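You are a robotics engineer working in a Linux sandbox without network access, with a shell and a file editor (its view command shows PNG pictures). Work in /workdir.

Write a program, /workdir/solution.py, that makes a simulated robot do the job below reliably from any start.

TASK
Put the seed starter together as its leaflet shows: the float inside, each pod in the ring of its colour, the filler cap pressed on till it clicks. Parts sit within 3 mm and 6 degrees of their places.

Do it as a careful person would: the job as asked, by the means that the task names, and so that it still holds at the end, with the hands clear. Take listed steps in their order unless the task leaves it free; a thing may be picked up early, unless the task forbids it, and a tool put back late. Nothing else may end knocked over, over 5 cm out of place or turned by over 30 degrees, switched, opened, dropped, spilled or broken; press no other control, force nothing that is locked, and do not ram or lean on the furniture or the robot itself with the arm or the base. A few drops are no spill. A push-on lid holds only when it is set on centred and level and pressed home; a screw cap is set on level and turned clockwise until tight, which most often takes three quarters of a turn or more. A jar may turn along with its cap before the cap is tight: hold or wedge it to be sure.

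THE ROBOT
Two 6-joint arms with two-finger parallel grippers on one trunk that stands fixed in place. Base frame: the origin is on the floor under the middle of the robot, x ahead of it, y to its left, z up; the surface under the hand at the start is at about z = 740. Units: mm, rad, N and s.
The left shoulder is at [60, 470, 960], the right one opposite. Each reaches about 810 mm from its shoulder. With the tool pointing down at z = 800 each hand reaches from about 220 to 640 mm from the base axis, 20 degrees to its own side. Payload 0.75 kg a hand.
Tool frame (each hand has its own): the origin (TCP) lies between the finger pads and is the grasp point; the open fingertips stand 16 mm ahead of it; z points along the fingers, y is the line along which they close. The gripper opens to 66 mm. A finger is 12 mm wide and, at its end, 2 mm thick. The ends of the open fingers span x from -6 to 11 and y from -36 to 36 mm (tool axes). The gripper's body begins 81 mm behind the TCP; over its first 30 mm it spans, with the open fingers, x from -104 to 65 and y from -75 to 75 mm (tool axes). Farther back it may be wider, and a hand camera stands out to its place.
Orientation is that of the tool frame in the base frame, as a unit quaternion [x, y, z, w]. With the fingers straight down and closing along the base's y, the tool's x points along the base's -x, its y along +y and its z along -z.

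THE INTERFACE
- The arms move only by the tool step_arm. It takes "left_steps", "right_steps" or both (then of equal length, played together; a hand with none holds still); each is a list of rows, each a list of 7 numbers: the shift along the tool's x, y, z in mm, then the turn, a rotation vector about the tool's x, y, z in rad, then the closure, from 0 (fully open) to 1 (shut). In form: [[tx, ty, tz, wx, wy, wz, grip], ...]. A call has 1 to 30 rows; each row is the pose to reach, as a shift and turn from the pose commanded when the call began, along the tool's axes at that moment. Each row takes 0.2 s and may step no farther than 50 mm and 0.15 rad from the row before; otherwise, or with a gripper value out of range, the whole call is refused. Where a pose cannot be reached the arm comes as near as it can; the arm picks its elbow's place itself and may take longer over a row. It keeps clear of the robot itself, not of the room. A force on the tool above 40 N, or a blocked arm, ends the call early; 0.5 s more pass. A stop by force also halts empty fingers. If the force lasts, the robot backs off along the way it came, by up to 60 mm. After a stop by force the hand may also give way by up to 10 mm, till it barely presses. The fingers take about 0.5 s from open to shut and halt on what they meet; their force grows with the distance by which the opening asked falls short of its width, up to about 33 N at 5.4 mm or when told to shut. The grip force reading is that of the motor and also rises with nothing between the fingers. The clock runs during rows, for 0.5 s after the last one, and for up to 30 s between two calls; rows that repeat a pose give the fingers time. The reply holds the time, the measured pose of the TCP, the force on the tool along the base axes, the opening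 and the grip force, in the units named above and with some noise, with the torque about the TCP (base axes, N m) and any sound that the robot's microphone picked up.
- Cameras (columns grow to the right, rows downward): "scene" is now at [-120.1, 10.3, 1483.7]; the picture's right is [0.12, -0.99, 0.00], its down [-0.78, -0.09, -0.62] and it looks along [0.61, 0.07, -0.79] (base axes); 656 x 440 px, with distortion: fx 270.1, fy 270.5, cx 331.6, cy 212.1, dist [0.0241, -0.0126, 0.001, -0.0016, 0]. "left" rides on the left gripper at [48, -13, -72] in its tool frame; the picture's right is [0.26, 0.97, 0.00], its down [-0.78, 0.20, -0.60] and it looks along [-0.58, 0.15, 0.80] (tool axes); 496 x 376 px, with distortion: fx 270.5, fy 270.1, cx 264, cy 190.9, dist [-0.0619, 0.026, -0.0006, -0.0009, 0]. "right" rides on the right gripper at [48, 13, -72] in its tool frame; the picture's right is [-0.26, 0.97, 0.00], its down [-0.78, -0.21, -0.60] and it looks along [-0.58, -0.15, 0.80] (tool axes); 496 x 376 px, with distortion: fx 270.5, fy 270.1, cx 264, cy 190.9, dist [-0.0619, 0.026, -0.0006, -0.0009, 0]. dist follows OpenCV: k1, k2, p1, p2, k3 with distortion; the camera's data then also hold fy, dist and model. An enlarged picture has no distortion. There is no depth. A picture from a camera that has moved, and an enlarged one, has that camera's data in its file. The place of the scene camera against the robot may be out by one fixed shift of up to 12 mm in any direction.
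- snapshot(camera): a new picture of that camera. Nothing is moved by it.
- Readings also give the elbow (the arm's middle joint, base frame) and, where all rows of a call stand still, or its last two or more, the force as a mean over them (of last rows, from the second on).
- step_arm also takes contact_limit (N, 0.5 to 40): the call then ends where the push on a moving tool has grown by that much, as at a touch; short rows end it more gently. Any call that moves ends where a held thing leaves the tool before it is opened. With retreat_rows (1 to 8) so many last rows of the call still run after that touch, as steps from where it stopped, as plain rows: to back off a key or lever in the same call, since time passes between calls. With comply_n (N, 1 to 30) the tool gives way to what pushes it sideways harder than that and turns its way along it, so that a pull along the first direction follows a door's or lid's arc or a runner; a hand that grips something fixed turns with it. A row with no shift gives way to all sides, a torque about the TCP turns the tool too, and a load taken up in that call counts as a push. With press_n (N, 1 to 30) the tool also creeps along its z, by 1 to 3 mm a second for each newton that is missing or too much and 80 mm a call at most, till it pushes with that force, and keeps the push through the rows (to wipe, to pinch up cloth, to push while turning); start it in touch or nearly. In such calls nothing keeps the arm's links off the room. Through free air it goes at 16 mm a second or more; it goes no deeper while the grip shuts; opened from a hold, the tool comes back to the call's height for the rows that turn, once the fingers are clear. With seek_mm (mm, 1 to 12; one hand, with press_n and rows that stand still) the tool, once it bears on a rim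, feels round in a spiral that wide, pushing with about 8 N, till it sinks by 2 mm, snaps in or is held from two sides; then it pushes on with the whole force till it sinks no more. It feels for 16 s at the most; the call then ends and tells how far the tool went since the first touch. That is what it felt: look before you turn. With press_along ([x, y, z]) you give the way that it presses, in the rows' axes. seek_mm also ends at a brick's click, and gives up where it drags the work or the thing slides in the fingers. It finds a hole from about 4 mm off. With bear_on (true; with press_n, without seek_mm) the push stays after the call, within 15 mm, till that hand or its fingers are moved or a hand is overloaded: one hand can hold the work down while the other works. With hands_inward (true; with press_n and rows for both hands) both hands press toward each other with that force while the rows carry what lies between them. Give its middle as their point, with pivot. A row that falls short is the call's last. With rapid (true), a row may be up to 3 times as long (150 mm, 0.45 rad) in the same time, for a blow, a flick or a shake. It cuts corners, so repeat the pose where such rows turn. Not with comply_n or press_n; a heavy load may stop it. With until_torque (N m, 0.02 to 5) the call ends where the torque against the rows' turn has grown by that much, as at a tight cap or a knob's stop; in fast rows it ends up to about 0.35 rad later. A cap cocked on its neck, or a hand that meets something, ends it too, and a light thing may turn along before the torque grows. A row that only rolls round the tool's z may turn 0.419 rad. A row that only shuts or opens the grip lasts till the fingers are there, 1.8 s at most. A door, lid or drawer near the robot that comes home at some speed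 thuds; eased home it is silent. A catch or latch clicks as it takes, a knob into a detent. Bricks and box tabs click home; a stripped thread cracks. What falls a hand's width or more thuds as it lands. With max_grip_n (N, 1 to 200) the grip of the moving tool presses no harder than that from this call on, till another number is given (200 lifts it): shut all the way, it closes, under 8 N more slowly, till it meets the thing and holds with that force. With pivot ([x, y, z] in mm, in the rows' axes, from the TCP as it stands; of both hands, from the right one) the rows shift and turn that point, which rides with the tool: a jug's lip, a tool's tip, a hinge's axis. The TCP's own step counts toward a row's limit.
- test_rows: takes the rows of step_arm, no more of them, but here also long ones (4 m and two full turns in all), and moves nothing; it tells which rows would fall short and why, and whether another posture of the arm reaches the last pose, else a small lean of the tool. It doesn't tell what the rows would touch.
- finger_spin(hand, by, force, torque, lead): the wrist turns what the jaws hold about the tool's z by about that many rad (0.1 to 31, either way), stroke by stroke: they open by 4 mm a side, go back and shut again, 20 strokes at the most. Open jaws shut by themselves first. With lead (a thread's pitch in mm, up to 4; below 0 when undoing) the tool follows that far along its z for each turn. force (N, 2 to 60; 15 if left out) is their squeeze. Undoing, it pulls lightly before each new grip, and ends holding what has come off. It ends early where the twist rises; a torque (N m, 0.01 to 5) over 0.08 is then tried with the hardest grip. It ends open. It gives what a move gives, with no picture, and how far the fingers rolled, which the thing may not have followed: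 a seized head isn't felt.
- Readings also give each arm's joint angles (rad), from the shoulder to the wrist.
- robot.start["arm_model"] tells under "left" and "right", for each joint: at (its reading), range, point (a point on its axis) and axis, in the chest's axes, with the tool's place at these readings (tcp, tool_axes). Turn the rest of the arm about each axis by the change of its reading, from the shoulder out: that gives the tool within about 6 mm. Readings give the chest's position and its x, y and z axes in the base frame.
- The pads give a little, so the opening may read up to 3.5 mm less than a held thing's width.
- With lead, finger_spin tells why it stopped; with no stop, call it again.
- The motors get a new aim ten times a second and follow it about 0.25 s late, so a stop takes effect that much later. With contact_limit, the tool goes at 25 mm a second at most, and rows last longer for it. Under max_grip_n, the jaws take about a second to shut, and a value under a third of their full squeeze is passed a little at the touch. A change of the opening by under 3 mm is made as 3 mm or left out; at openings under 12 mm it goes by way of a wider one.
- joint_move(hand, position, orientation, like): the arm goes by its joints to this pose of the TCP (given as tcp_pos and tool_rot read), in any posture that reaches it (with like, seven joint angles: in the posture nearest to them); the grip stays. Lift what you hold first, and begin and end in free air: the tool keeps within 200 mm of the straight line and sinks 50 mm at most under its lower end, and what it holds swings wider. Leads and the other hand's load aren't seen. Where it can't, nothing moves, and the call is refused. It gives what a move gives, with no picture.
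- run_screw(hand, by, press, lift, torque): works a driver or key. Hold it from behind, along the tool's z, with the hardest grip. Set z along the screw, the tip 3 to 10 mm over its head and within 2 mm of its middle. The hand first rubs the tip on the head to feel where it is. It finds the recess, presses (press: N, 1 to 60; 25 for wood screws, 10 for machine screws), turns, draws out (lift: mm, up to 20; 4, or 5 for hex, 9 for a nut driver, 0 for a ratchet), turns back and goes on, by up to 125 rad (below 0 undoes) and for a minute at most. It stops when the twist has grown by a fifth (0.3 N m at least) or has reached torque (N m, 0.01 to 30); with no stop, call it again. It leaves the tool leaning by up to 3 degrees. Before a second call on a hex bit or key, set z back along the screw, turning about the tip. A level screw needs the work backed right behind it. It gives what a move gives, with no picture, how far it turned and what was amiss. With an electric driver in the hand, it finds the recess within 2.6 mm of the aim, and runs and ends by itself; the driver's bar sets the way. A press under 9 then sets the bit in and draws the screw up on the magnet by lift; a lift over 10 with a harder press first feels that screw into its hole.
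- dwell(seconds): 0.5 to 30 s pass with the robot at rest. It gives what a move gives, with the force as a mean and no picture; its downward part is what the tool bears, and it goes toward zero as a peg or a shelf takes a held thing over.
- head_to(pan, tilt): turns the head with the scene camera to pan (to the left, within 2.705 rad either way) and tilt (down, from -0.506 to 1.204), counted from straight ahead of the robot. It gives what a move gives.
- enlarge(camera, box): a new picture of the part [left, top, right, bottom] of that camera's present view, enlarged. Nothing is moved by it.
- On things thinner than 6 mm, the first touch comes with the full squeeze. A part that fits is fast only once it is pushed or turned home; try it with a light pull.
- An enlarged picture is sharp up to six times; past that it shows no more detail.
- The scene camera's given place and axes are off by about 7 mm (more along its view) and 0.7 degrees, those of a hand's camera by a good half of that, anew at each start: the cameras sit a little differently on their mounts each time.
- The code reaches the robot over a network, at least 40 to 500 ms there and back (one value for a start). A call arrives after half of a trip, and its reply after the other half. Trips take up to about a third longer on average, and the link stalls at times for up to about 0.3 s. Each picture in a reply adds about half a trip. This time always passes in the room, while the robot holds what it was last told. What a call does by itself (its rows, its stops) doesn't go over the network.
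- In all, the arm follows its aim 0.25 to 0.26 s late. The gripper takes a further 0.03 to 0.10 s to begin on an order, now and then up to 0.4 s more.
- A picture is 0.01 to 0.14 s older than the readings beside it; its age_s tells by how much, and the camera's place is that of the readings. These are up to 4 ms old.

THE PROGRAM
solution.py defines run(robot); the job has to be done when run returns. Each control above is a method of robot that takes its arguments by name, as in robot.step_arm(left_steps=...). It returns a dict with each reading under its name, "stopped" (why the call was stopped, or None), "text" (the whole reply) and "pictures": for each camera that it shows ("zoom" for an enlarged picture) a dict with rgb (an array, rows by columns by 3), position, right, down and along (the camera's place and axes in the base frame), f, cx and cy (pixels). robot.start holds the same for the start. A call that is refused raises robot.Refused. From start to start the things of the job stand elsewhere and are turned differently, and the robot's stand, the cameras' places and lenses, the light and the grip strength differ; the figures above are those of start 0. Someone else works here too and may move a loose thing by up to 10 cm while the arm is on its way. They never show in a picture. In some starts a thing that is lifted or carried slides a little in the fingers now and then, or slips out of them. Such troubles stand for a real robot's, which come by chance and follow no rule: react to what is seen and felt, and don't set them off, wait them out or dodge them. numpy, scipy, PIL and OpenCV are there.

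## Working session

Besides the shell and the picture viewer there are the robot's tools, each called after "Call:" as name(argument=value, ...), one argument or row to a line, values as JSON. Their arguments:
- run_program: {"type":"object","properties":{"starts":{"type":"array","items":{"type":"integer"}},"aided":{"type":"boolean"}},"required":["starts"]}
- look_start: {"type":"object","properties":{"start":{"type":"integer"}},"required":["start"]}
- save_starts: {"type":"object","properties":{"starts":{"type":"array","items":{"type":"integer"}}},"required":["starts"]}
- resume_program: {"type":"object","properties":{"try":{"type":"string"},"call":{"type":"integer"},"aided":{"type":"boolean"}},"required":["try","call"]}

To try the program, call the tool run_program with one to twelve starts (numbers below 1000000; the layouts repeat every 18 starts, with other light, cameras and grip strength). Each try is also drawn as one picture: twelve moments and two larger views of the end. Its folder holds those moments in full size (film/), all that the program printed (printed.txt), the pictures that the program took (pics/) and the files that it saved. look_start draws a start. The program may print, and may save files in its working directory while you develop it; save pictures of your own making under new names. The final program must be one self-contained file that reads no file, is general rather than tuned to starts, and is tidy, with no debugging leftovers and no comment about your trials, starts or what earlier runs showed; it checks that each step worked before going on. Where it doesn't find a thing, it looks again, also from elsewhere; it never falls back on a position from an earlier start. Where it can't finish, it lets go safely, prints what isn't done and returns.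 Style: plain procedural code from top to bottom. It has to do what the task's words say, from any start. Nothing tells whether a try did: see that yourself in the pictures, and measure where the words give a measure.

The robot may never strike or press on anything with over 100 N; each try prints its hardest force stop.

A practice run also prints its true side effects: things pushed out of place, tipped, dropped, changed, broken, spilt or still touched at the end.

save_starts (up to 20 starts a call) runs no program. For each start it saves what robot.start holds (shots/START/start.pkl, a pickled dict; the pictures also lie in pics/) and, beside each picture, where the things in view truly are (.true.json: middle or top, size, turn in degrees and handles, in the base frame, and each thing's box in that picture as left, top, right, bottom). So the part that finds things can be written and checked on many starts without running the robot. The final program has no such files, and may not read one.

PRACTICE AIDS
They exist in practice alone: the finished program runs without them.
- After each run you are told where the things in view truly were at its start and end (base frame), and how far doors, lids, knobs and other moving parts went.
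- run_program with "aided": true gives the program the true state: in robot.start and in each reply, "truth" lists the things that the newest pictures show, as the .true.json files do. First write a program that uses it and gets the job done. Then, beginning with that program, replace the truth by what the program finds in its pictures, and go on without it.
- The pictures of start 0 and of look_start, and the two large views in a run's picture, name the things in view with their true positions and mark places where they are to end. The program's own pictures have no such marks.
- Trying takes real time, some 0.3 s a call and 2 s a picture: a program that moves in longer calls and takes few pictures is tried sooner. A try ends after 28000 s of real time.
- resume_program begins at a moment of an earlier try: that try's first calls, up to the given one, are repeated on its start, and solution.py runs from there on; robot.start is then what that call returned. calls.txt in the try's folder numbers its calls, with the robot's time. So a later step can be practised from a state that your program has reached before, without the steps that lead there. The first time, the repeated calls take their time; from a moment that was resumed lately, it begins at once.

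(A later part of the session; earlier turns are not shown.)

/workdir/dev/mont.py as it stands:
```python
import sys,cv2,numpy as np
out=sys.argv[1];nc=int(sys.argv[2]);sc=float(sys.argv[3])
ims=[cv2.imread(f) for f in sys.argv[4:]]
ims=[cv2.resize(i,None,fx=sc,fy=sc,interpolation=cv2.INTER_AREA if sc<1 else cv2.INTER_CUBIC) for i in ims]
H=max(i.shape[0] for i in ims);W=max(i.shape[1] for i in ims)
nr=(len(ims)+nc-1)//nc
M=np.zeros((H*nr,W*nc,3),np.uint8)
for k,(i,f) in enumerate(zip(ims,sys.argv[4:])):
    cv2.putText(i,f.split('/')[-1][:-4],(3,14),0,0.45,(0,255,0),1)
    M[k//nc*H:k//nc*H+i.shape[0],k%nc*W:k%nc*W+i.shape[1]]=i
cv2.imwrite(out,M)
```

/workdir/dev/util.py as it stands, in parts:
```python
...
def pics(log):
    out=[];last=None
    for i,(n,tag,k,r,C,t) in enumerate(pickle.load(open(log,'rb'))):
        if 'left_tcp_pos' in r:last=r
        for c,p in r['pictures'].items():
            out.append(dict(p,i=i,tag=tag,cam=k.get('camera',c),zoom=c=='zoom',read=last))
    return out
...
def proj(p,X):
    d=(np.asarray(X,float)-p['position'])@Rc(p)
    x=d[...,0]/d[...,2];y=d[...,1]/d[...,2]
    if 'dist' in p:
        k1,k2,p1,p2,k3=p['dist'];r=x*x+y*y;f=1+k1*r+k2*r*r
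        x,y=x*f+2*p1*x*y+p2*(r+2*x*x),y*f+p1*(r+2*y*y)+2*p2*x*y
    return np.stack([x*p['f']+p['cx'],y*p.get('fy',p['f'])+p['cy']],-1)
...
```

View /workdir/pics/a.png

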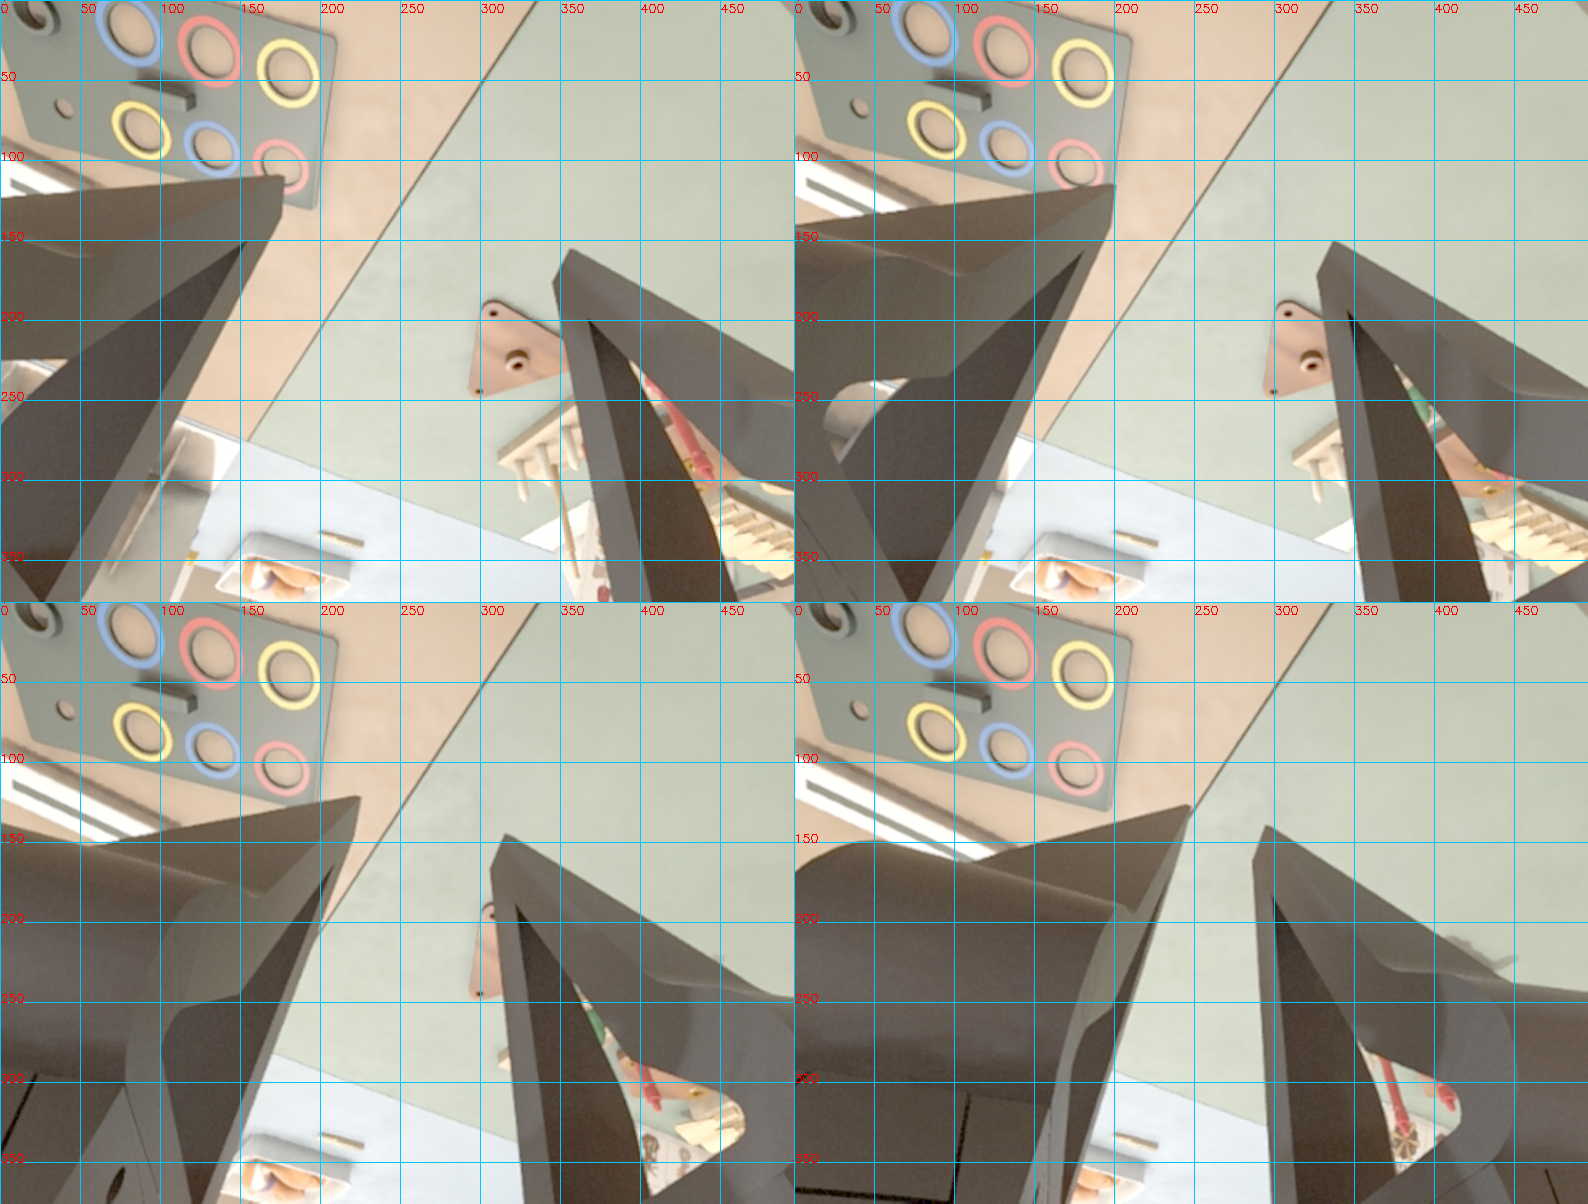

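```bash
cd /workdir; cat > /tmp/c.py <<'E'
import sys,json;sys.path.insert(0,'dev')
from util import *
# colours of the parts over the starts (scene camera)
import colorsys
for s in range(0,18,1):
    d=pickle.load(open(f'shots/{s}/start.pkl','rb'))
    out=[]
    for c in('scene','left','right'):
        im=d['pictures'][c]['rgb'].astype(np.float32)/255
        hsv=cv2.cvtColor(im,cv2.COLOR_RGB2HSV)
        p=d['pictures'][c]
        X=np.array([[x,y,740] for x in range(250,400,10) for y in range(-100,200,10)])
        q=proj(p,X).astype(int);ok=(q[:,0]>0)&(q[:,1]>0)&(q[:,0]<im.shape[1])&(q[:,1]<im.shape[0])
        if ok.sum()>20:out.append(np.median(hsv[q[ok,1],q[ok,0]],0))
        g=im[...,1];n=np.median(np.abs(cv2.Laplacian(g,cv2.CV_32F)))*255
        out.append(round(float(n),1))
    T=json.load(open(f'shots/{s}/pics/000_scene.true.json'))['things']
    print(s,*out,sorted([tuple(map(int,t['centre'][:2])) for t in T if 'dome' in t['name']]),[tuple(map(int,t['centre'][:2])) for t in T if 'yellow' in t['name']][:1])
E
python3 /tmp/c.py
```

```text
0 [29.49  0.4   0.59] 5.0 [27.83  0.46  0.57] 2.0 [26.97  0.55  0.3 ] 5.0 [(423, -213), (452, -328), (453, -148), (495, -252), (518, -185), (520, -348)] [(672, -176)]
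1 [31.82  0.31  0.49] 6.0 [31.07  0.38  0.59] 3.0 3.0 [(333, -238), (384, -75), (424, -193), (429, -339), (508, -338), (515, -268)] [(672, -229)]
2 [31.5   0.36  0.41] 4.0 [30.    0.38  0.42] 2.0 2.0 [(349, -248), (360, -343), (440, -172), (468, -265), (511, -199), (535, -351)] [(677, -186)]
3 [33.    0.28  0.54] 4.0 [28.89  0.4   0.53] 4.0 3.0 [(337, -78), (360, -181), (388, -302), (483, -197), (484, -269), (515, -335)] [(678, -199)]
4 [31.5   0.4   0.41] 2.0 [33.64  0.38  0.62] 2.0 [30.83  0.5   0.26] 2.0 [(391, -197), (414, -329), (456, -213), (515, -353), (519, -252), (520, -184)] [(669, -234)]
5 [31.11  0.4   0.53] 4.0 [30.46  0.4   0.59] 4.0 [33.96  0.34  0.61] 4.0 [(331, -339), (428, -323), (428, -190), (449, -256), (519, -193), (522, -268)] [(658, -216)]
6 [32.73  0.31  0.4 ] 3.0 [32.2   0.35  0.46] 3.0 5.0 [(334, -90), (351, -353), (389, -176), (454, -269), (508, -193), (520, -352)] [(667, -174)]
7 [29.27  0.31  0.52] 3.0 [30.    0.36  0.47] 4.0 [35.    0.28  0.48] 4.0 [(322, -133), (349, -204), (371, -282), (495, -258), (505, -166), (506, -344)] [(653, -204)]
8 [25.56  0.39  0.53] 2.0 [28.09  0.36  0.51] 6.0 [27.37  0.36  0.62] 3.0 [(342, -306), (358, -180), (425, -252), (445, -335), (471, -165), (509, -253)] [(659, -209)]
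9 [33.33  0.32  0.46] 3.0 [30.    0.35  0.49] 3.0 [30.    0.37  0.53] 5.0 [(336, -261), (400, -333), (407, -87), (458, -184), (490, -271), (500, -336)] [(660, -209)]
10 [30.7   0.36  0.45] 5.0 [35.22  0.39  0.52] 2.0 [31.3   0.41  0.22] 5.0 [(353, -268), (433, -196), (456, -276), (504, -187), (508, -358), (518, -261)] [(655, -207)]
11 [29.23  0.37  0.38] 5.0 [31.11  0.38  0.59] 5.0 [31.3   0.35  0.52] 3.0 [(375, -269), (387, -186), (457, -211), (501, -275), (510, -347), (518, -177)] [(654, -213)]
12 [28.42  0.29  0.48] 4.0 [30.48  0.35  0.69] 2.0 2.0 [(332, -205), (421, -112), (437, -209), (455, -312), (517, -183), (523, -288)] [(664, -208)]
13 [28.57  0.34  0.49] 5.0 [31.91  0.33  0.54] 2.0 4.0 [(324, -280), (382, -174), (455, -266), (506, -190), (520, -339), (521, -258)] [(672, -240)]
14 [31.3   0.32  0.54] 6.0 [28.85  0.37  0.53] 3.0 3.0 [(333, -316), (360, -214), (409, -126), (434, -341), (479, -163), (507, -263)] [(676, -185)]
15 [27.91  0.36  0.47] 4.0 [32.73  0.33  0.5 ] 2.0 3.0 [(388, -217), (393, -298), (454, -194), (517, -269), (520, -346), (520, -177)] [(669, -231)]
16 [33.33  0.33  0.44] 3.0 [31.8   0.33  0.57] 4.0 4.0 [(335, -319), (367, -163), (407, -265), (477, -195), (490, -341), (514, -268)] [(674, -231)]
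17 [31.76  0.35  0.55] 3.0 [30.97  0.4   0.59] 5.0 2.0 [(347, -62), (390, -200), (453, -330), (507, -176), (518, -352), (519, -250)] [(667, -225)]
```

```bash
cd /workdir; P=runs/007_start0; python3 dev/mont.py pics/a.png 4 0.62 $P/film/*.png $(ls $P/pics/*scene.png | tail -4); ls $P/pics/*left.png; grep -v step_arm $P/calls.txt | tr '\n' ';' | cut -c1-1500
```

```text
runs/007_start0/pics/000_left.png
runs/007_start0/pics/162_left.png
runs/007_start0/pics/165_left.png
runs/007_start0/pics/170_left.png
1 0.8 s joint_move;2 1.6 s joint_move;4 7.8 s head_to;89 97.6 s snapshot;90 97.7 s enlarge;92 100.9 s snapshot;93 101.0 s enlarge;95 105.7 s snapshot;96 105.8 s enlarge;98 109.6 s snapshot;100 111.9 s snapshot;101 112.0 s enlarge;103 116.1 s snapshot;104 116.3 s enlarge;106 120.4 s snapshot;107 120.5 s enlarge;109 124.5 s snapshot;110 124.6 s enlarge;112 127.1 s snapshot;113 127.2 s enlarge;115 130.0 s snapshot;116 130.1 s enlarge;118 132.7 s snapshot;119 132.8 s enlarge;121 136.1 s snapshot;122 136.2 s enlarge;124 139.8 s snapshot;125 139.9 s enlarge;127 145.8 s snapshot;128 146.0 s enlarge;130 151.9 s head_to;131 152.0 s snapshot;132 153.4 s head_to;133 153.5 s snapshot;134 154.9 s head_to;135 155.0 s snapshot;136 156.5 s head_to;137 156.6 s snapshot;139 161.1 s snapshot;140 161.3 s enlarge;142 164.8 s snapshot;143 164.9 s enlarge;146 171.7 s snapshot;
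```

View /workdir/pics/a.png

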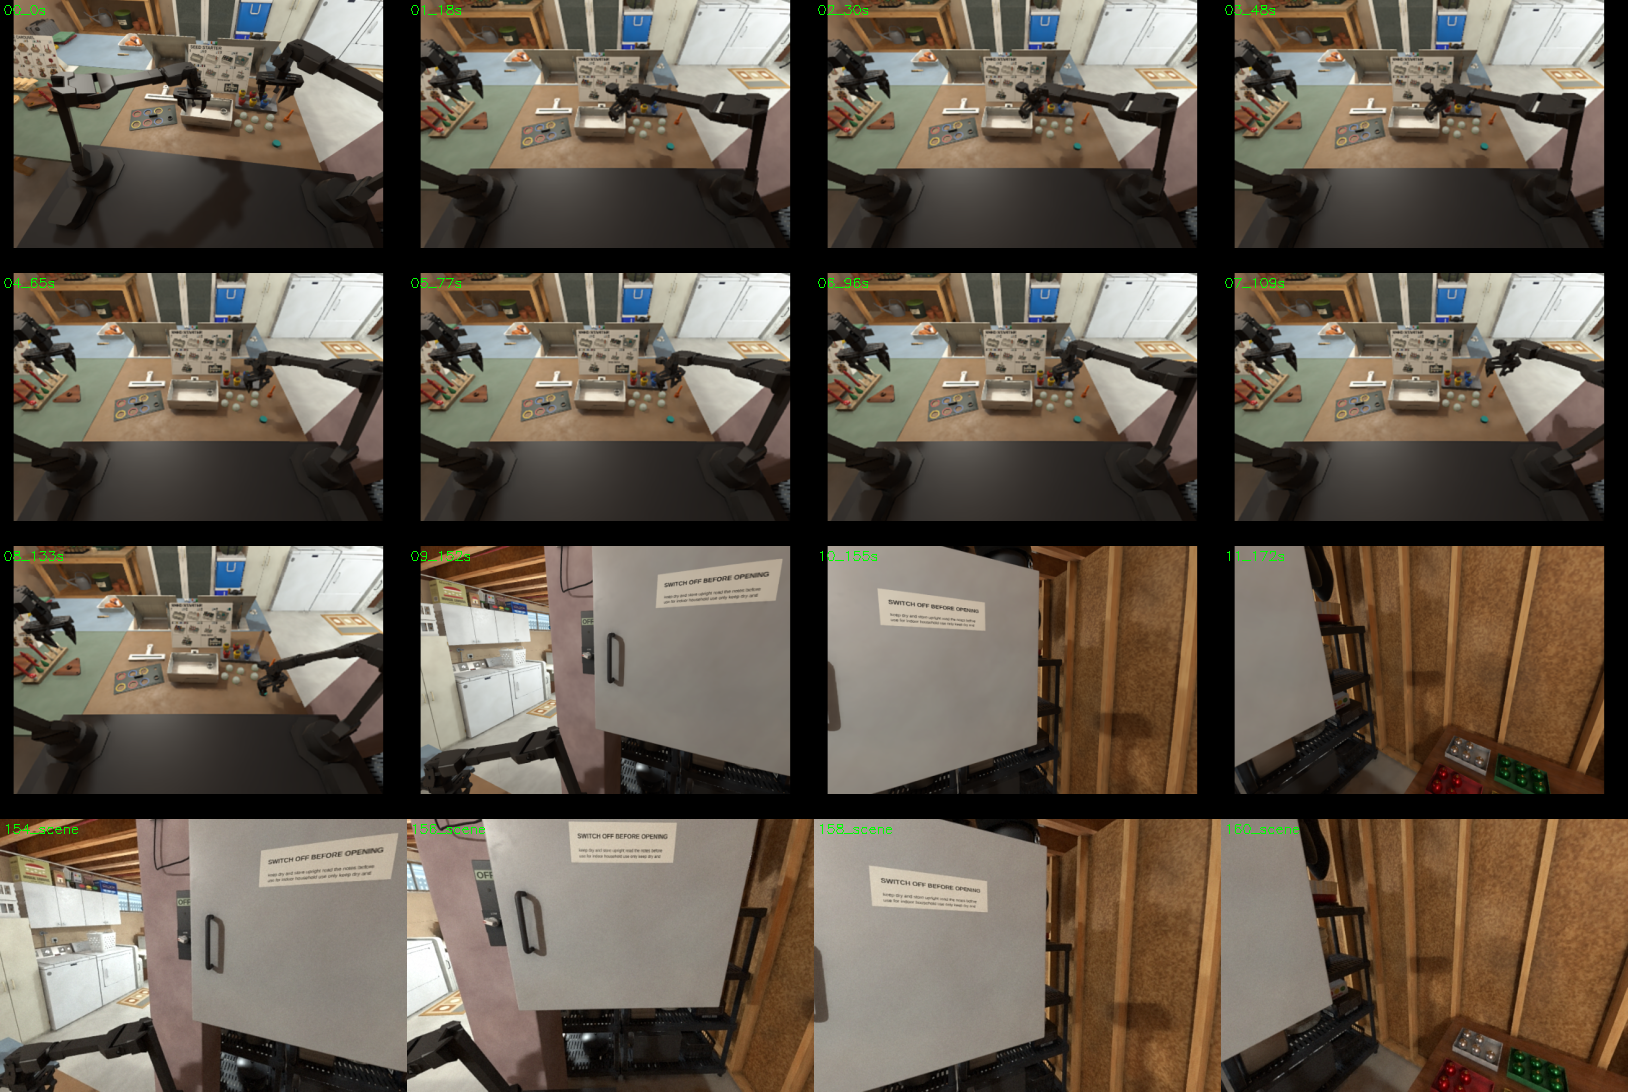

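```bash
cd /workdir; cat > /tmp/t.py <<'E'
import sys,json;sys.path.insert(0,'dev')
from util import *
from scipy.optimize import least_squares
P=[p for p in pics('runs/007_start0/log.pkl') if p['tag']=='door']
for obs in({0:(310,324),1:(179,306)},{1:(503,303),2:(371,352),3:(179,300)}):
    r=least_squares(lambda X:np.concatenate([proj(P[i],X)-o for i,o in obs.items()]),[0,-600,1200]);print(r.x,r.fun)
print([p['position'] for p in P])
E
python3 /tmp/t.py
mkdir -p src; cat > src/10_geom.py <<'E'
import cv2
import numpy as np
from scipy.spatial.transform import Rotation

# ---------------------------------------------------------------- poses (4 x 4 matrices, mm)


def rot(vector):
    return Rotation.from_rotvec(vector).as_matrix()


def rotvec(R):
    return Rotation.from_matrix(R).as_rotvec()


def rx(a):
    c, s = np.cos(a), np.sin(a)
    return np.array([[1, 0, 0], [0, c, -s], [0, s, c]])


def ry(a):
    c, s = np.cos(a), np.sin(a)
    return np.array([[c, 0, s], [0, 1, 0], [-s, 0, c]])


def rz(a):
    c, s = np.cos(a), np.sin(a)
    return np.array([[c, -s, 0], [s, c, 0], [0, 0, 1]])


def pose(p=(0, 0, 0), R=None):
    T = np.eye(4)
    T[:3, 3] = p
    if R is not None:
        T[:3, :3] = R
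    return T


def inv(T):
    return pose(-T[:3, :3].T @ T[:3, 3], T[:3, :3].T)


def apply(T, points):
    return np.asarray(points, float) @ T[:3, :3].T + T[:3, 3]


def shifted(T, shift):
    return pose(T[:3, 3] + shift, T[:3, :3])


def nudged(T, step):
    """T moved by step = (shift, turn about its own origin), both along the outer axes."""
    return pose(T[:3, 3] + step[:3], rot(step[3:]) @ T[:3, :3])


def difference(A, B):
    """The step that takes B to A."""
    return np.r_[A[:3, 3] - B[:3, 3], rotvec(A[:3, :3] @ B[:3, :3].T)]


def yaw_of(T):
    return np.arctan2(T[1, 0] - T[0, 1], T[0, 0] + T[1, 1])


def lean_of(T):
    return np.arccos(np.clip(T[2, 2], -1, 1))


def unit(v):
    return v / (np.linalg.norm(v, axis=-1, keepdims=True) + 1e-12)


def norm(v):
    return float(np.linalg.norm(v))

E
cat > src/30_vision.py <<'E'
# ---------------------------------------------------------------- solids and their visible edges


def solid(profile, at=(0, 0, 0), core=(0, 0), rim=None, lines=None, axes=None, hides=True):
    """A profile [(r, z), ...], material on its left, swept round a rectangle of half sizes core.

    rim is the colour by which its outline is known; lines gives {corner: (colour, side)} for edges
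    within the outline, where side is 1 if that colour lies before the corner and -1 if after it."""
    profile = np.array(profile, float)
    low, size = profile[:, 1].min(), np.array([profile[:, 0].max(), np.ptp(profile[:, 1])])
    section = np.zeros((int(size[1] * 4) + 1, int(size[0] * 4) + 1), np.uint8)
    if hides:
        cv2.fillPoly(section, [np.round((profile - (0, low)) * 4).astype(np.int32)], 1)
    return dict(profile=profile, frame=pose(at, axes), core=np.array(core, float), rim=rim, lines=lines or {},
                section=section, low=low, box=np.array([[-core[0] - size[0], -core[1] - size[0], low],
                                                        [core[0] + size[0], core[1] + size[0], low + size[1]]]))


def inside(part, points):
    """Which of the points (in the solid's frame) lie in its material."""
    r = np.hypot(*np.maximum(np.abs(points[:, :2]) - part["core"], 0).T)
    column, row = np.round(r * 4).astype(int), np.round((points[:, 2] - part["low"]) * 4).astype(int)
    near = (row >= 0) & (row < part["section"].shape[0]) & (column < part["section"].shape[1])
    near[near] = part["section"][row[near], column[near]] > 0
    return near


def outline(core, radius, spacing):
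    """Points round a core rectangle, with their outward directions."""
    count = max(2, int(np.ceil(radius * np.pi / 2 / spacing)))
    bases, directions = [], []
    corners = core * np.array([[1, 1], [-1, 1], [-1, -1], [1, -1], [1, 1]])
    for k in range(4):
        turn = (k + (np.arange(count) + 0.5) / count) * np.pi / 2
        length = int(round(norm(corners[k + 1] - corners[k]) / spacing))
        along = (np.arange(length)[:, None] + 0.5) / max(length, 1)
        bases += [np.tile(corners[k], (count, 1)), corners[k] + along * (corners[k + 1] - corners[k])]
        turn = np.r_[turn, np.full(length, (k + 1) * np.pi / 2)]
        directions.append(np.c_[np.cos(turn), np.sin(turn)])
    return np.vstack(bases), np.vstack(directions)


def solid_edges(part, eye, spacing):
    """The edges of a solid as seen from eye: lists of (points, tangents, outward ways, colour)."""
    profile, found = part["profile"], []
    step = unit(np.diff(profile, axis=0))
    normal = np.c_[step[:, 1], -step[:, 0]]
    for i in range(len(profile)):
        line = part["lines"].get(i)
        if profile[i, 0] + part["core"].max() < 1 or not (line or part["rim"]):
            continue
        before, after = max(i - 1, 0), min(i, len(step) - 1)
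        base, way = outline(part["core"], profile[i, 0], spacing)
        points = np.c_[base + way * profile[i, 0], np.full(len(way), profile[i, 1])]
        tangents = np.c_[-way[:, 1], way[:, 0], np.zeros(len(way))]
        faces = [np.c_[way * normal[k, 0], np.full(len(way), normal[k, 1])] for k in (before, after)]
        seen = [np.sum(face * unit(eye - points), axis=1) for face in faces]
        if part["rim"] and step[before, 0] * step[after, 1] - step[before, 1] * step[after, 0] > 0:
            keep = seen[0] * seen[1] < 0
            found.append((points[keep], tangents[keep], (faces[0] + faces[1])[keep], part["rim"]))
        if line:
            keep = (seen[0] > 0.03) & (seen[1] > 0.03) if line[0] == "any" or before == after \
                else seen[0 if line[1] > 0 else 1] > 0.03
            k = before if line[1] > 0 else after
            out = np.c_[way * step[k, 0], np.full(len(way), step[k, 1])] * line[1]
            found.append((points[keep], tangents[keep], out[keep], line[0]))
    for k in range(len(step) if part["rim"] else 0):
        if normal[k, 0] < 0.2:
            continue
        length = norm(profile[k + 1] - profile[k])
        count = int(round(length / spacing))
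        run = profile[k] + (np.arange(count)[:, None] + 0.5) / max(count, 1) * (profile[k + 1] - profile[k])
        for corner in np.unique(part["core"] * np.array([[1, 1], [-1, 1], [-1, -1], [1, -1]]) + 0.0, axis=0):
            to_eye = eye[:2] - corner
            c = (profile[k, 0] - normal[k, 1] * (eye[2] - profile[k, 1]) / normal[k, 0]) / (norm(to_eye) + 1e-9)
            for turn in (np.arctan2(to_eye[1], to_eye[0]) + np.array([-1, 1]) * np.arccos(c)) if abs(c) < 1 else []:
                way = np.array([np.cos(turn), np.sin(turn)])
                if count and np.all(way * corner >= 0):
                    found.append((np.c_[corner + run[:, :1] * way, run[:, 1]],
                                  np.tile(np.r_[way * step[k, 0], step[k, 1]], (count, 1)),
                                  np.tile(np.r_[way * normal[k, 0], normal[k, 1]], (count, 1)), part["rim"]))
    return found


def hidden(points, eye, things):
    """Which points are hidden from eye by the things [(shape, pose), ...]."""
    ways = unit(eye - points)
    blocked = np.zeros(len(points), bool)
    for shape, T in things:
        for part in shape:
            back = inv(T @ part["frame"])
            start, way = apply(back, points), ways @ back[:3, :3].T
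            ends = (part["box"][:, None] - start) / np.where(np.abs(way) < 1e-9, 1e-9, way)
            first = np.maximum(ends.min(axis=0).max(axis=1), 3.5)
            last = np.minimum(ends.max(axis=0).min(axis=1), np.linalg.norm(eye - points, axis=1))
            hit = np.flatnonzero((last > first) & ~blocked)
            if len(hit) and part["section"].any():
                count = int(min((last - first)[hit].max() / 1.2, 150)) + 2
                t = first[hit, None] + (last - first)[hit, None] * np.linspace(0, 1, count)
                probes = start[hit, None] + t[..., None] * way[hit, None]
                depth = inside(part, probes.reshape(-1, 3)).reshape(len(hit), count)
                blocked[hit] = depth.any(axis=1)
    return blocked

E
```

```text
[  33.47 -511.36 1258.39] [ 0.52 -1.45 -0.1   1.41]
[-268.81 -176.17 1508.38] [ 36.48 -27.71 -98.61  42.11 -14.63 -47.97]
[array([-166.1, -105.3, 1557.6]), array([-210.5, -112.6, 1546.4]), array([-253.7, -102. , 1568.9]), array([-303.6,  -58. , 1546.5])]
```

```bash
cd /workdir; ls src dev runs; wc -l src/*
```

```text
dev:
base.py
base2.py
e1.py
e2.py
e3.py
e4.py
kin.py
mont.py
util.py

runs:
002_start0
003_start0
004_start0
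005_start0
006_start0
007_start0

src:
10_geom.py
30_vision.py
  75 src/10_geom.py
 104 src/30_vision.py
 179 total
```

```bash
cd /workdir; cat >> src/30_vision.py <<'E'

# ---------------------------------------------------------------- pictures


def make_view(picture):
    """A picture with its camera's pose as given."""
    u, _, v = np.linalg.svd(np.array([picture["right"], picture["down"], picture["along"]], float).T)
    return dict(image=cv2.GaussianBlur(picture["rgb"].astype(np.float32), (0, 0), 0.7),
                T=pose(picture["position"], u @ v), f=np.array([picture["f"], picture.get("fy", picture["f"])]),
                centre=np.array([picture["cx"], picture["cy"]]), dist=picture.get("dist", [0] * 5), cover=None)


def to_pixels(view, points):
    """Pixels of points given in the camera's frame."""
    x, y = np.clip(points[..., :2] / np.maximum(points[..., 2:], 1), -1.6, 1.6).T
    k1, k2, p1, p2 = view["dist"][:4]
    r = x * x + y * y
    gain = 1 + k1 * r + k2 * r * r
    return np.array([x * gain + 2 * p1 * x * y + p2 * (r + 2 * x * x),
                     y * gain + 2 * p2 * x * y + p1 * (r + 2 * y * y)]).T * view["f"] + view["centre"]


def project(view, points):
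    return to_pixels(view, apply(inv(view["T"]), points))


def on_plane(view, pixel, z):
    """Where the ray through a pixel meets the level z."""
    target = np.r_[(np.asarray(pixel) - view["centre"]) / view["f"], 1] * 100
    ray = target.copy()
    for _ in range(4):
        ray[:2] -= (to_pixels(view, ray) - pixel) / view["f"] * 100
    ray = view["T"][:3, :3] @ ray
    return view["T"][:3, 3] + ray * (z - view["T"][2, 3]) / ray[2]


def sample(image, pixels):
    flat = pixels.reshape(len(pixels), -1, 2).astype(np.float32)
    got = cv2.remap(image, flat[..., 0], flat[..., 1], cv2.INTER_LINEAR, borderMode=cv2.BORDER_REPLICATE)
    return got.reshape(pixels.shape[:-1] + image.shape[2:])


def likeness(rgb, colour):
    """How much pixels look like a colour, from 0 to 1."""
    r, g, b = np.moveaxis(rgb, -1, 0) / (rgb.max(axis=-1) + 15)
    if colour == "red":
        value = (r - g - 1.3 * np.abs(g - b)) / 0.2
    elif colour == "yellow":
        value = (g - b - 1.1 * np.maximum(r - g, 1.5 * (g - r)) - 0.05) / 0.22
    elif colour == "blue":
        value = (b - np.maximum(g, r) - 0.02) / 0.18
    elif colour == "teal":
        value = (np.minimum(g, b) - r - 1.5 * np.maximum(b - g, 0) - 0.03) / 0.3
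    elif colour == "green":
        value = (g - np.maximum(r, b) - 0.02) / 0.12
    elif colour == "orange":
        value = np.minimum((r - g - 0.2) / 0.22, (g - b - 0.04) / 0.1)
    elif colour == "pale":
        value = (g - r + 0.16) / 0.2 * np.minimum(rgb.max(axis=-1) / 130, 1)
    else:
        value = np.log(rgb.mean(axis=-1) + 15) / 0.7
        return value if colour == "light" else -value
    return np.clip(value, 0, 1)


def edges_in_view(view, shape, T, others=(), pitch=4.0):
    """The thing's unhidden edge points in its own frame, with tangents, outward ways and colours."""
    eye = view["T"][:3, 3]
    found = []
    for part in shape:
        frame = part["frame"]
        local = apply(inv(T @ frame), eye)
        spacing = pitch * max(norm(local - part["box"].mean(axis=0)), 50) / view["f"][0]
        for points, tangents, outs, colour in solid_edges(part, local, spacing):
            found.append((apply(frame, points), tangents @ frame[:3, :3].T, outs @ frame[:3, :3].T,
                          np.full(len(points), colour, "U8")))
    points, tangents, outs, colours = [np.concatenate(column) for column in zip(*found)]
    local = apply(inv(view["T"]) @ T, points)
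    pixels = to_pixels(view, local)
    height, width = view["image"].shape[:2]
    keep = (local[:, 2] > 20) & np.all((pixels > 4) & (pixels < (width - 5, height - 5)), axis=1)
    if view["cover"] is not None:
        keep[keep] = view["cover"][pixels[keep, 1].astype(int), pixels[keep, 0].astype(int)] == 0
    keep[keep] = ~hidden(apply(T, points[keep] + 0.6 * unit(outs[keep])), eye, [(shape, T), *others])
    return points[keep], tangents[keep], outs[keep], colours[keep]


def edge_pixels(view, T, edges):
    """Pixels and outward picture normals of edge points."""
    points, tangents, outs, _ = edges
    relative = inv(view["T"]) @ T
    pixels, ahead, out = [to_pixels(view, apply(relative, points + d)) for d in (0, 0.2 * tangents, 0.2 * outs)]
    normals = unit(ahead - pixels)[:, ::-1] * (1, -1)
    return pixels, normals * np.where(np.sum(normals * (out - pixels), axis=1) < 0, -1, 1)[:, None]


def contrast(inner, outer, colours):
    """How much the colours on two sides look like the expected edge, from 0 to 1."""
    change = np.linalg.norm(inner - outer, axis=-1) / (0.2 * (inner + outer).mean(axis=-1) + 12)
    strength = change / (change + 0.6)
    for colour in set(colours) - {"any"}:
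        pick = colours == colour
        drop = likeness(inner[pick], colour) - likeness(outer[pick], colour)
        strength[pick] *= np.clip(drop * 3, 0, 1)
    return strength


def best_shift(view, T, edges, reach):
    """The shift in the picture, up to reach pixels, that lays the edges best on what is seen."""
    pick = np.unique(np.linspace(0, len(edges[0]) - 1, 160).astype(int))
    edges = [column[pick] for column in edges]
    pixels, normals = edge_pixels(view, T, edges)
    best = np.zeros(2)
    while True:
        pace = max(reach / 12, 1.0)
        grid = np.arange(-reach, reach + 0.01, pace)
        shifts = best + np.stack(np.meshgrid(grid, grid), axis=-1).reshape(-1, 2)
        image = cv2.GaussianBlur(view["image"], (0, 0), pace / 2) if pace > 1.5 else view["image"]
        places, side = pixels[:, None] + shifts, normals[:, None] * max(1.3, 0.8 * pace)
        score = contrast(sample(image, places - side), sample(image, places + side), edges[3]).mean(axis=0)
        best = shifts[np.argmax(score * (1 - 0.1 * np.sum((shifts - best) ** 2, axis=1) / reach ** 2))]
        if pace <= 2:
            return best
        reach = 1.5 * pace


def match_edges(view, pixels, normals, colours, spread):
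    """For each edge point the offset along its normal to the likeliest seen edge, and that edge's strength."""
    steps = np.arange(-np.ceil(2.5 * spread) - 3, np.ceil(2.5 * spread) + 3.1, 0.5)
    along = normals[:, ::-1] * (1, -1)
    line = pixels[:, None] + steps[:, None] * normals[:, None]
    rgb = sum(sample(view["image"], line + k * along[:, None]) for k in (-1.3, 0, 1.3)) / 3
    linear = (rgb / 255) ** GAMMA
    slope = np.linalg.norm(linear[:, 2:] - linear[:, :-2], axis=-1)
    left, middle, right = slope[:, 1:-3], slope[:, 2:-2], slope[:, 3:-1]
    strength = contrast(rgb[:, :-6], rgb[:, 6:], colours) * ((middle >= left) & (middle > right))
    offsets = steps[3:-3] + 0.25 * (right - left) / np.maximum(2 * middle - left - right, 1e-6)
    best = np.arange(len(pixels)), np.argmax(strength * np.exp(-0.5 * (steps[3:-3] / (1.5 * spread)) ** 2), axis=1)
    return np.clip(offsets[best], steps[0], steps[-1]), strength[best]


def edge_terms(view, T, edges, spread):
    """Offsets of the seen edges, their weights, and how a step of the thing's pose moves them."""
    pixels, normals = edge_pixels(view, T, edges)
    offsets, strength = match_edges(view, pixels, normals, edges[3], spread)
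    world = apply(T, edges[0])
    slope = np.stack([np.sum((project(view, world + 0.1 * e) - pixels) * normals, axis=1) / 0.1 for e in np.eye(3)], 1)
    return offsets, np.minimum(strength / 0.4, 1) ** 2, np.c_[slope, np.cross(world - T[:3, 3], slope)]


def fit(views, shape, T, sigma, others=(), search=0.0, prior=None, spreads=(4, 2.5, 1.5, 1, 1)):
    """Lays a shape on its edges in the views. sigma (3 x mm, 3 x degrees) is how sure its pose is beforehand,
    search how far off (mm) it may be. Gives the pose, the share of edges that agree, and the pose's spread."""
    prior = T if prior is None else prior
    belief = np.diag(1 / (np.array(sigma, float) * np.r_[1, 1, 1, [np.pi / 180] * 3]) ** 2)
    result = dict(T=T, share=0.0, count=0, sure=belief)
    if search:
        view = views[0]
        edges = edges_in_view(view, shape, T, others)
        if len(edges[0]) < 12:
            return result
        world = apply(T, edges[0])
        middle = world.mean(axis=0)
        shift = best_shift(view, T, edges, search * view["f"][0] / norm(middle - view["T"][:3, 3]))
        pixels = project(view, world)
        moves = np.stack([(project(view, apply(nudged(T, 1e-3 * e), edges[0])) - pixels).ravel() * 1e3
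                          for e in np.eye(6)], axis=1) / np.sqrt(len(pixels))
        wanted = np.tile(shift, len(pixels)) / np.sqrt(len(pixels))
        T = nudged(T, np.linalg.solve(moves.T @ moves + belief, moves.T @ wanted))
    for turn, spread in enumerate(spreads):
        if turn in (0, 2):
            all_edges = [(view, edges_in_view(view, shape, T, others)) for view in views]
            all_edges = [pair for pair in all_edges if len(pair[1][0]) > 3]
        if sum(len(edges[0]) for _, edges in all_edges) < 12:
            return result
        terms = [edge_terms(view, T, edges, spread) for view, edges in all_edges]
        offsets, weights, moves = [np.concatenate(column) for column in zip(*terms)]
        trust = min(1.0, 60 / len(offsets)) / 0.7 ** 2
        step, away = np.zeros(6), difference(prior, T)
        for _ in range(4):
            w = trust * weights / (1 + ((offsets - moves @ step) / (0.8 * spread)) ** 2) ** 2
            sure = moves.T @ (moves * w[:, None]) + belief
            step = np.linalg.solve(sure, moves.T @ (w * offsets) + belief @ away)
        T = nudged(T, step)
    agree = (np.abs(offsets - moves @ step) < 1.2) * np.minimum(2 * weights, 1)
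    return dict(T=T, share=float(agree.mean()), count=int(agree.sum()), sure=sure)

E
cat > src/40_parts.py <<'E'
GAMMA = 1.6
TABLE = 740.0
RINGS = [(x, y) for x in (42, -42) for y in (103, 37, -29)]


def deck_shape(colours, ro=26.5, ri=21.0, t=6.0):
    plate = solid([(0, 0), (6, 0), (6, t - 0.6), (5.4, t), (0, t)], core=(74, 134), rim="any")
    rings = [solid([(ro, t), (ri, t)], (x, y, 0.05), lines={0: (c, -1), 1: (c, 1)}, hides=False) for (x, y), c in zip(RINGS, colours)]
    handle = solid([(0, t), (2, t), (2, 27), (1, 28), (0, 28)], core=(4, 23))
    neck = solid([(12, t), (16, t), (16, 18), (12, 18), (12, t)], (-38, -100, 0))
    return [plate, handle, neck] + rings
E
cat > dev/lib.py <<'E'
import glob,sys,pickle,json
sys.path.insert(0,'/workdir/dev')
from util import pics,rect
for _f in sorted(glob.glob('/workdir/src/*.py')):
    exec(compile(open(_f).read(),_f,'exec'))
np.set_printoptions(suppress=True,precision=2,linewidth=200)
def draw(view,items,others=(),scale=2,terms=True):
    im=cv2.resize(np.clip(view['image'][...,::-1],0,255).astype(np.uint8),None,fx=scale,fy=scale,interpolation=cv2.INTER_CUBIC)
    if view['cover'] is not None:
        c,_=cv2.findContours(cv2.resize(view['cover'],None,fx=scale,fy=scale,interpolation=cv2.INTER_NEAREST),cv2.RETR_LIST,cv2.CHAIN_APPROX_SIMPLE)
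        cv2.drawContours(im,c,-1,(255,0,255),1)
    for k,(shape,T) in enumerate(items):
        e=edges_in_view(view,shape,T,list(others)+[x for j,x in enumerate(items) if j!=k])
        if len(e[0])<2:continue
        px,n=edge_pixels(view,T,e);o,s=match_edges(view,px,n,e[3],1)
        for p,a,b in zip(px,o,s):
            cv2.circle(im,tuple(np.round((p+0.5)*scale*16-8).astype(int)),14,(0,255,0) if abs(a)<1.2 and b>0.2 else (0,0,255),-1,cv2.LINE_AA,4)
    return im
def sheet(ims,nc,out='/workdir/pics/a.png',width=1600):
    H=max(i.shape[0] for i in ims);W=max(i.shape[1] for i in ims);nr=(len(ims)+nc-1)//nc
    M=np.zeros((H*nr,W*nc,3),np.uint8)
    for k,i in enumerate(ims):M[k//nc*H:k//nc*H+i.shape[0],k%nc*W:k%nc*W+i.shape[1]]=i
    if M.shape[1]>width:M=cv2.resize(M,None,fx=width/M.shape[1],fy=width/M.shape[1],interpolation=cv2.INTER_AREA)
    cv2.imwrite(out,M)
E
cat > /tmp/d.py <<'E'
exec(open('/workdir/dev/lib.py').read())
import time
P=pics('runs/004_start0/log.pkl')
D=deck_shape(['red','blue','yellow','yellow','red','blue'])
T0=pose((448,371,740),rz(np.radians(18)))
ims=[]
for p in P:
    if p['tag']=='deck' or (p['tag']=='scene' and p['i']==6) or p['i'] in(10,37,43):
        v=make_view(p);t=time.time()
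        r=fit([v],D,T0,[15,15,15,3,3,3],search=30)
        Tc=T0@inv(r['T'])@v['T']
        d=difference(Tc,v['T'])
        print(p['i'],p['cam'],round(r['share'],2),r['count'],d[:3],np.degrees(d[3:]),np.sqrt(np.diag(np.linalg.inv(r['sure'])))*[1,1,1,57,57,57],round(time.time()-t,2))
        ims.append(draw(v,[(D,r['T'])]))
sheet(ims[:4],2)
E
python3 /tmp/d.py
```

```text
6 scene 0.96 1058 [ 7.4  -9.81 -2.31] [ 0.24 -0.15  0.63] [0.72 0.55 0.99 0.15 0.13 0.11] 0.1
10 left 0.91 322 [-1.03 -0.08  1.77] [-0.72 -1.93  0.75] [0.59 0.44 1.27 0.41 0.48 0.16] 0.06
25 left 0.84 460 [ 0.57 -2.71  2.24] [-1.75 -1.06  1.19] [0.39 0.23 0.67 0.36 0.39 0.19] 0.07
27 left 0.81 478 [2.41 0.46 0.21] [-1.92 -0.85  1.14] [0.21 0.22 0.59 0.42 0.57 0.16] 0.07
29 left 0.85 510 [-0.77 -4.11  2.51] [-1.55 -1.27  1.4 ] [0.46 0.2  0.48 0.24 0.25 0.19] 0.07
31 left 0.78 458 [ 1.67 -2.33  3.66] [-1.56 -0.81  1.29] [0.33 0.3  0.6  0.3  0.35 0.2 ] 0.07
33 left 0.92 576 [-1.46 -2.84  0.88] [-1.39 -1.44  1.32] [0.27 0.18 0.53 0.24 0.37 0.13] 0.07
35 left 0.81 675 [ 0.61 -1.49 -0.16] [-1.48 -1.25  1.43] [0.13 0.16 0.3  0.21 0.29 0.11] 0.08
37 left 0.99 193 [7.82 0.88 2.37] [-2.02  0.38  1.14] [0.15 0.23 1.   0.44 0.97 0.18] 0.05
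43 left 0.95 146 [-2.08  0.76  1.91] [-1.45 -1.51  1.46] [0.26 0.34 1.1  0.38 0.3  0.15] 0.04
```

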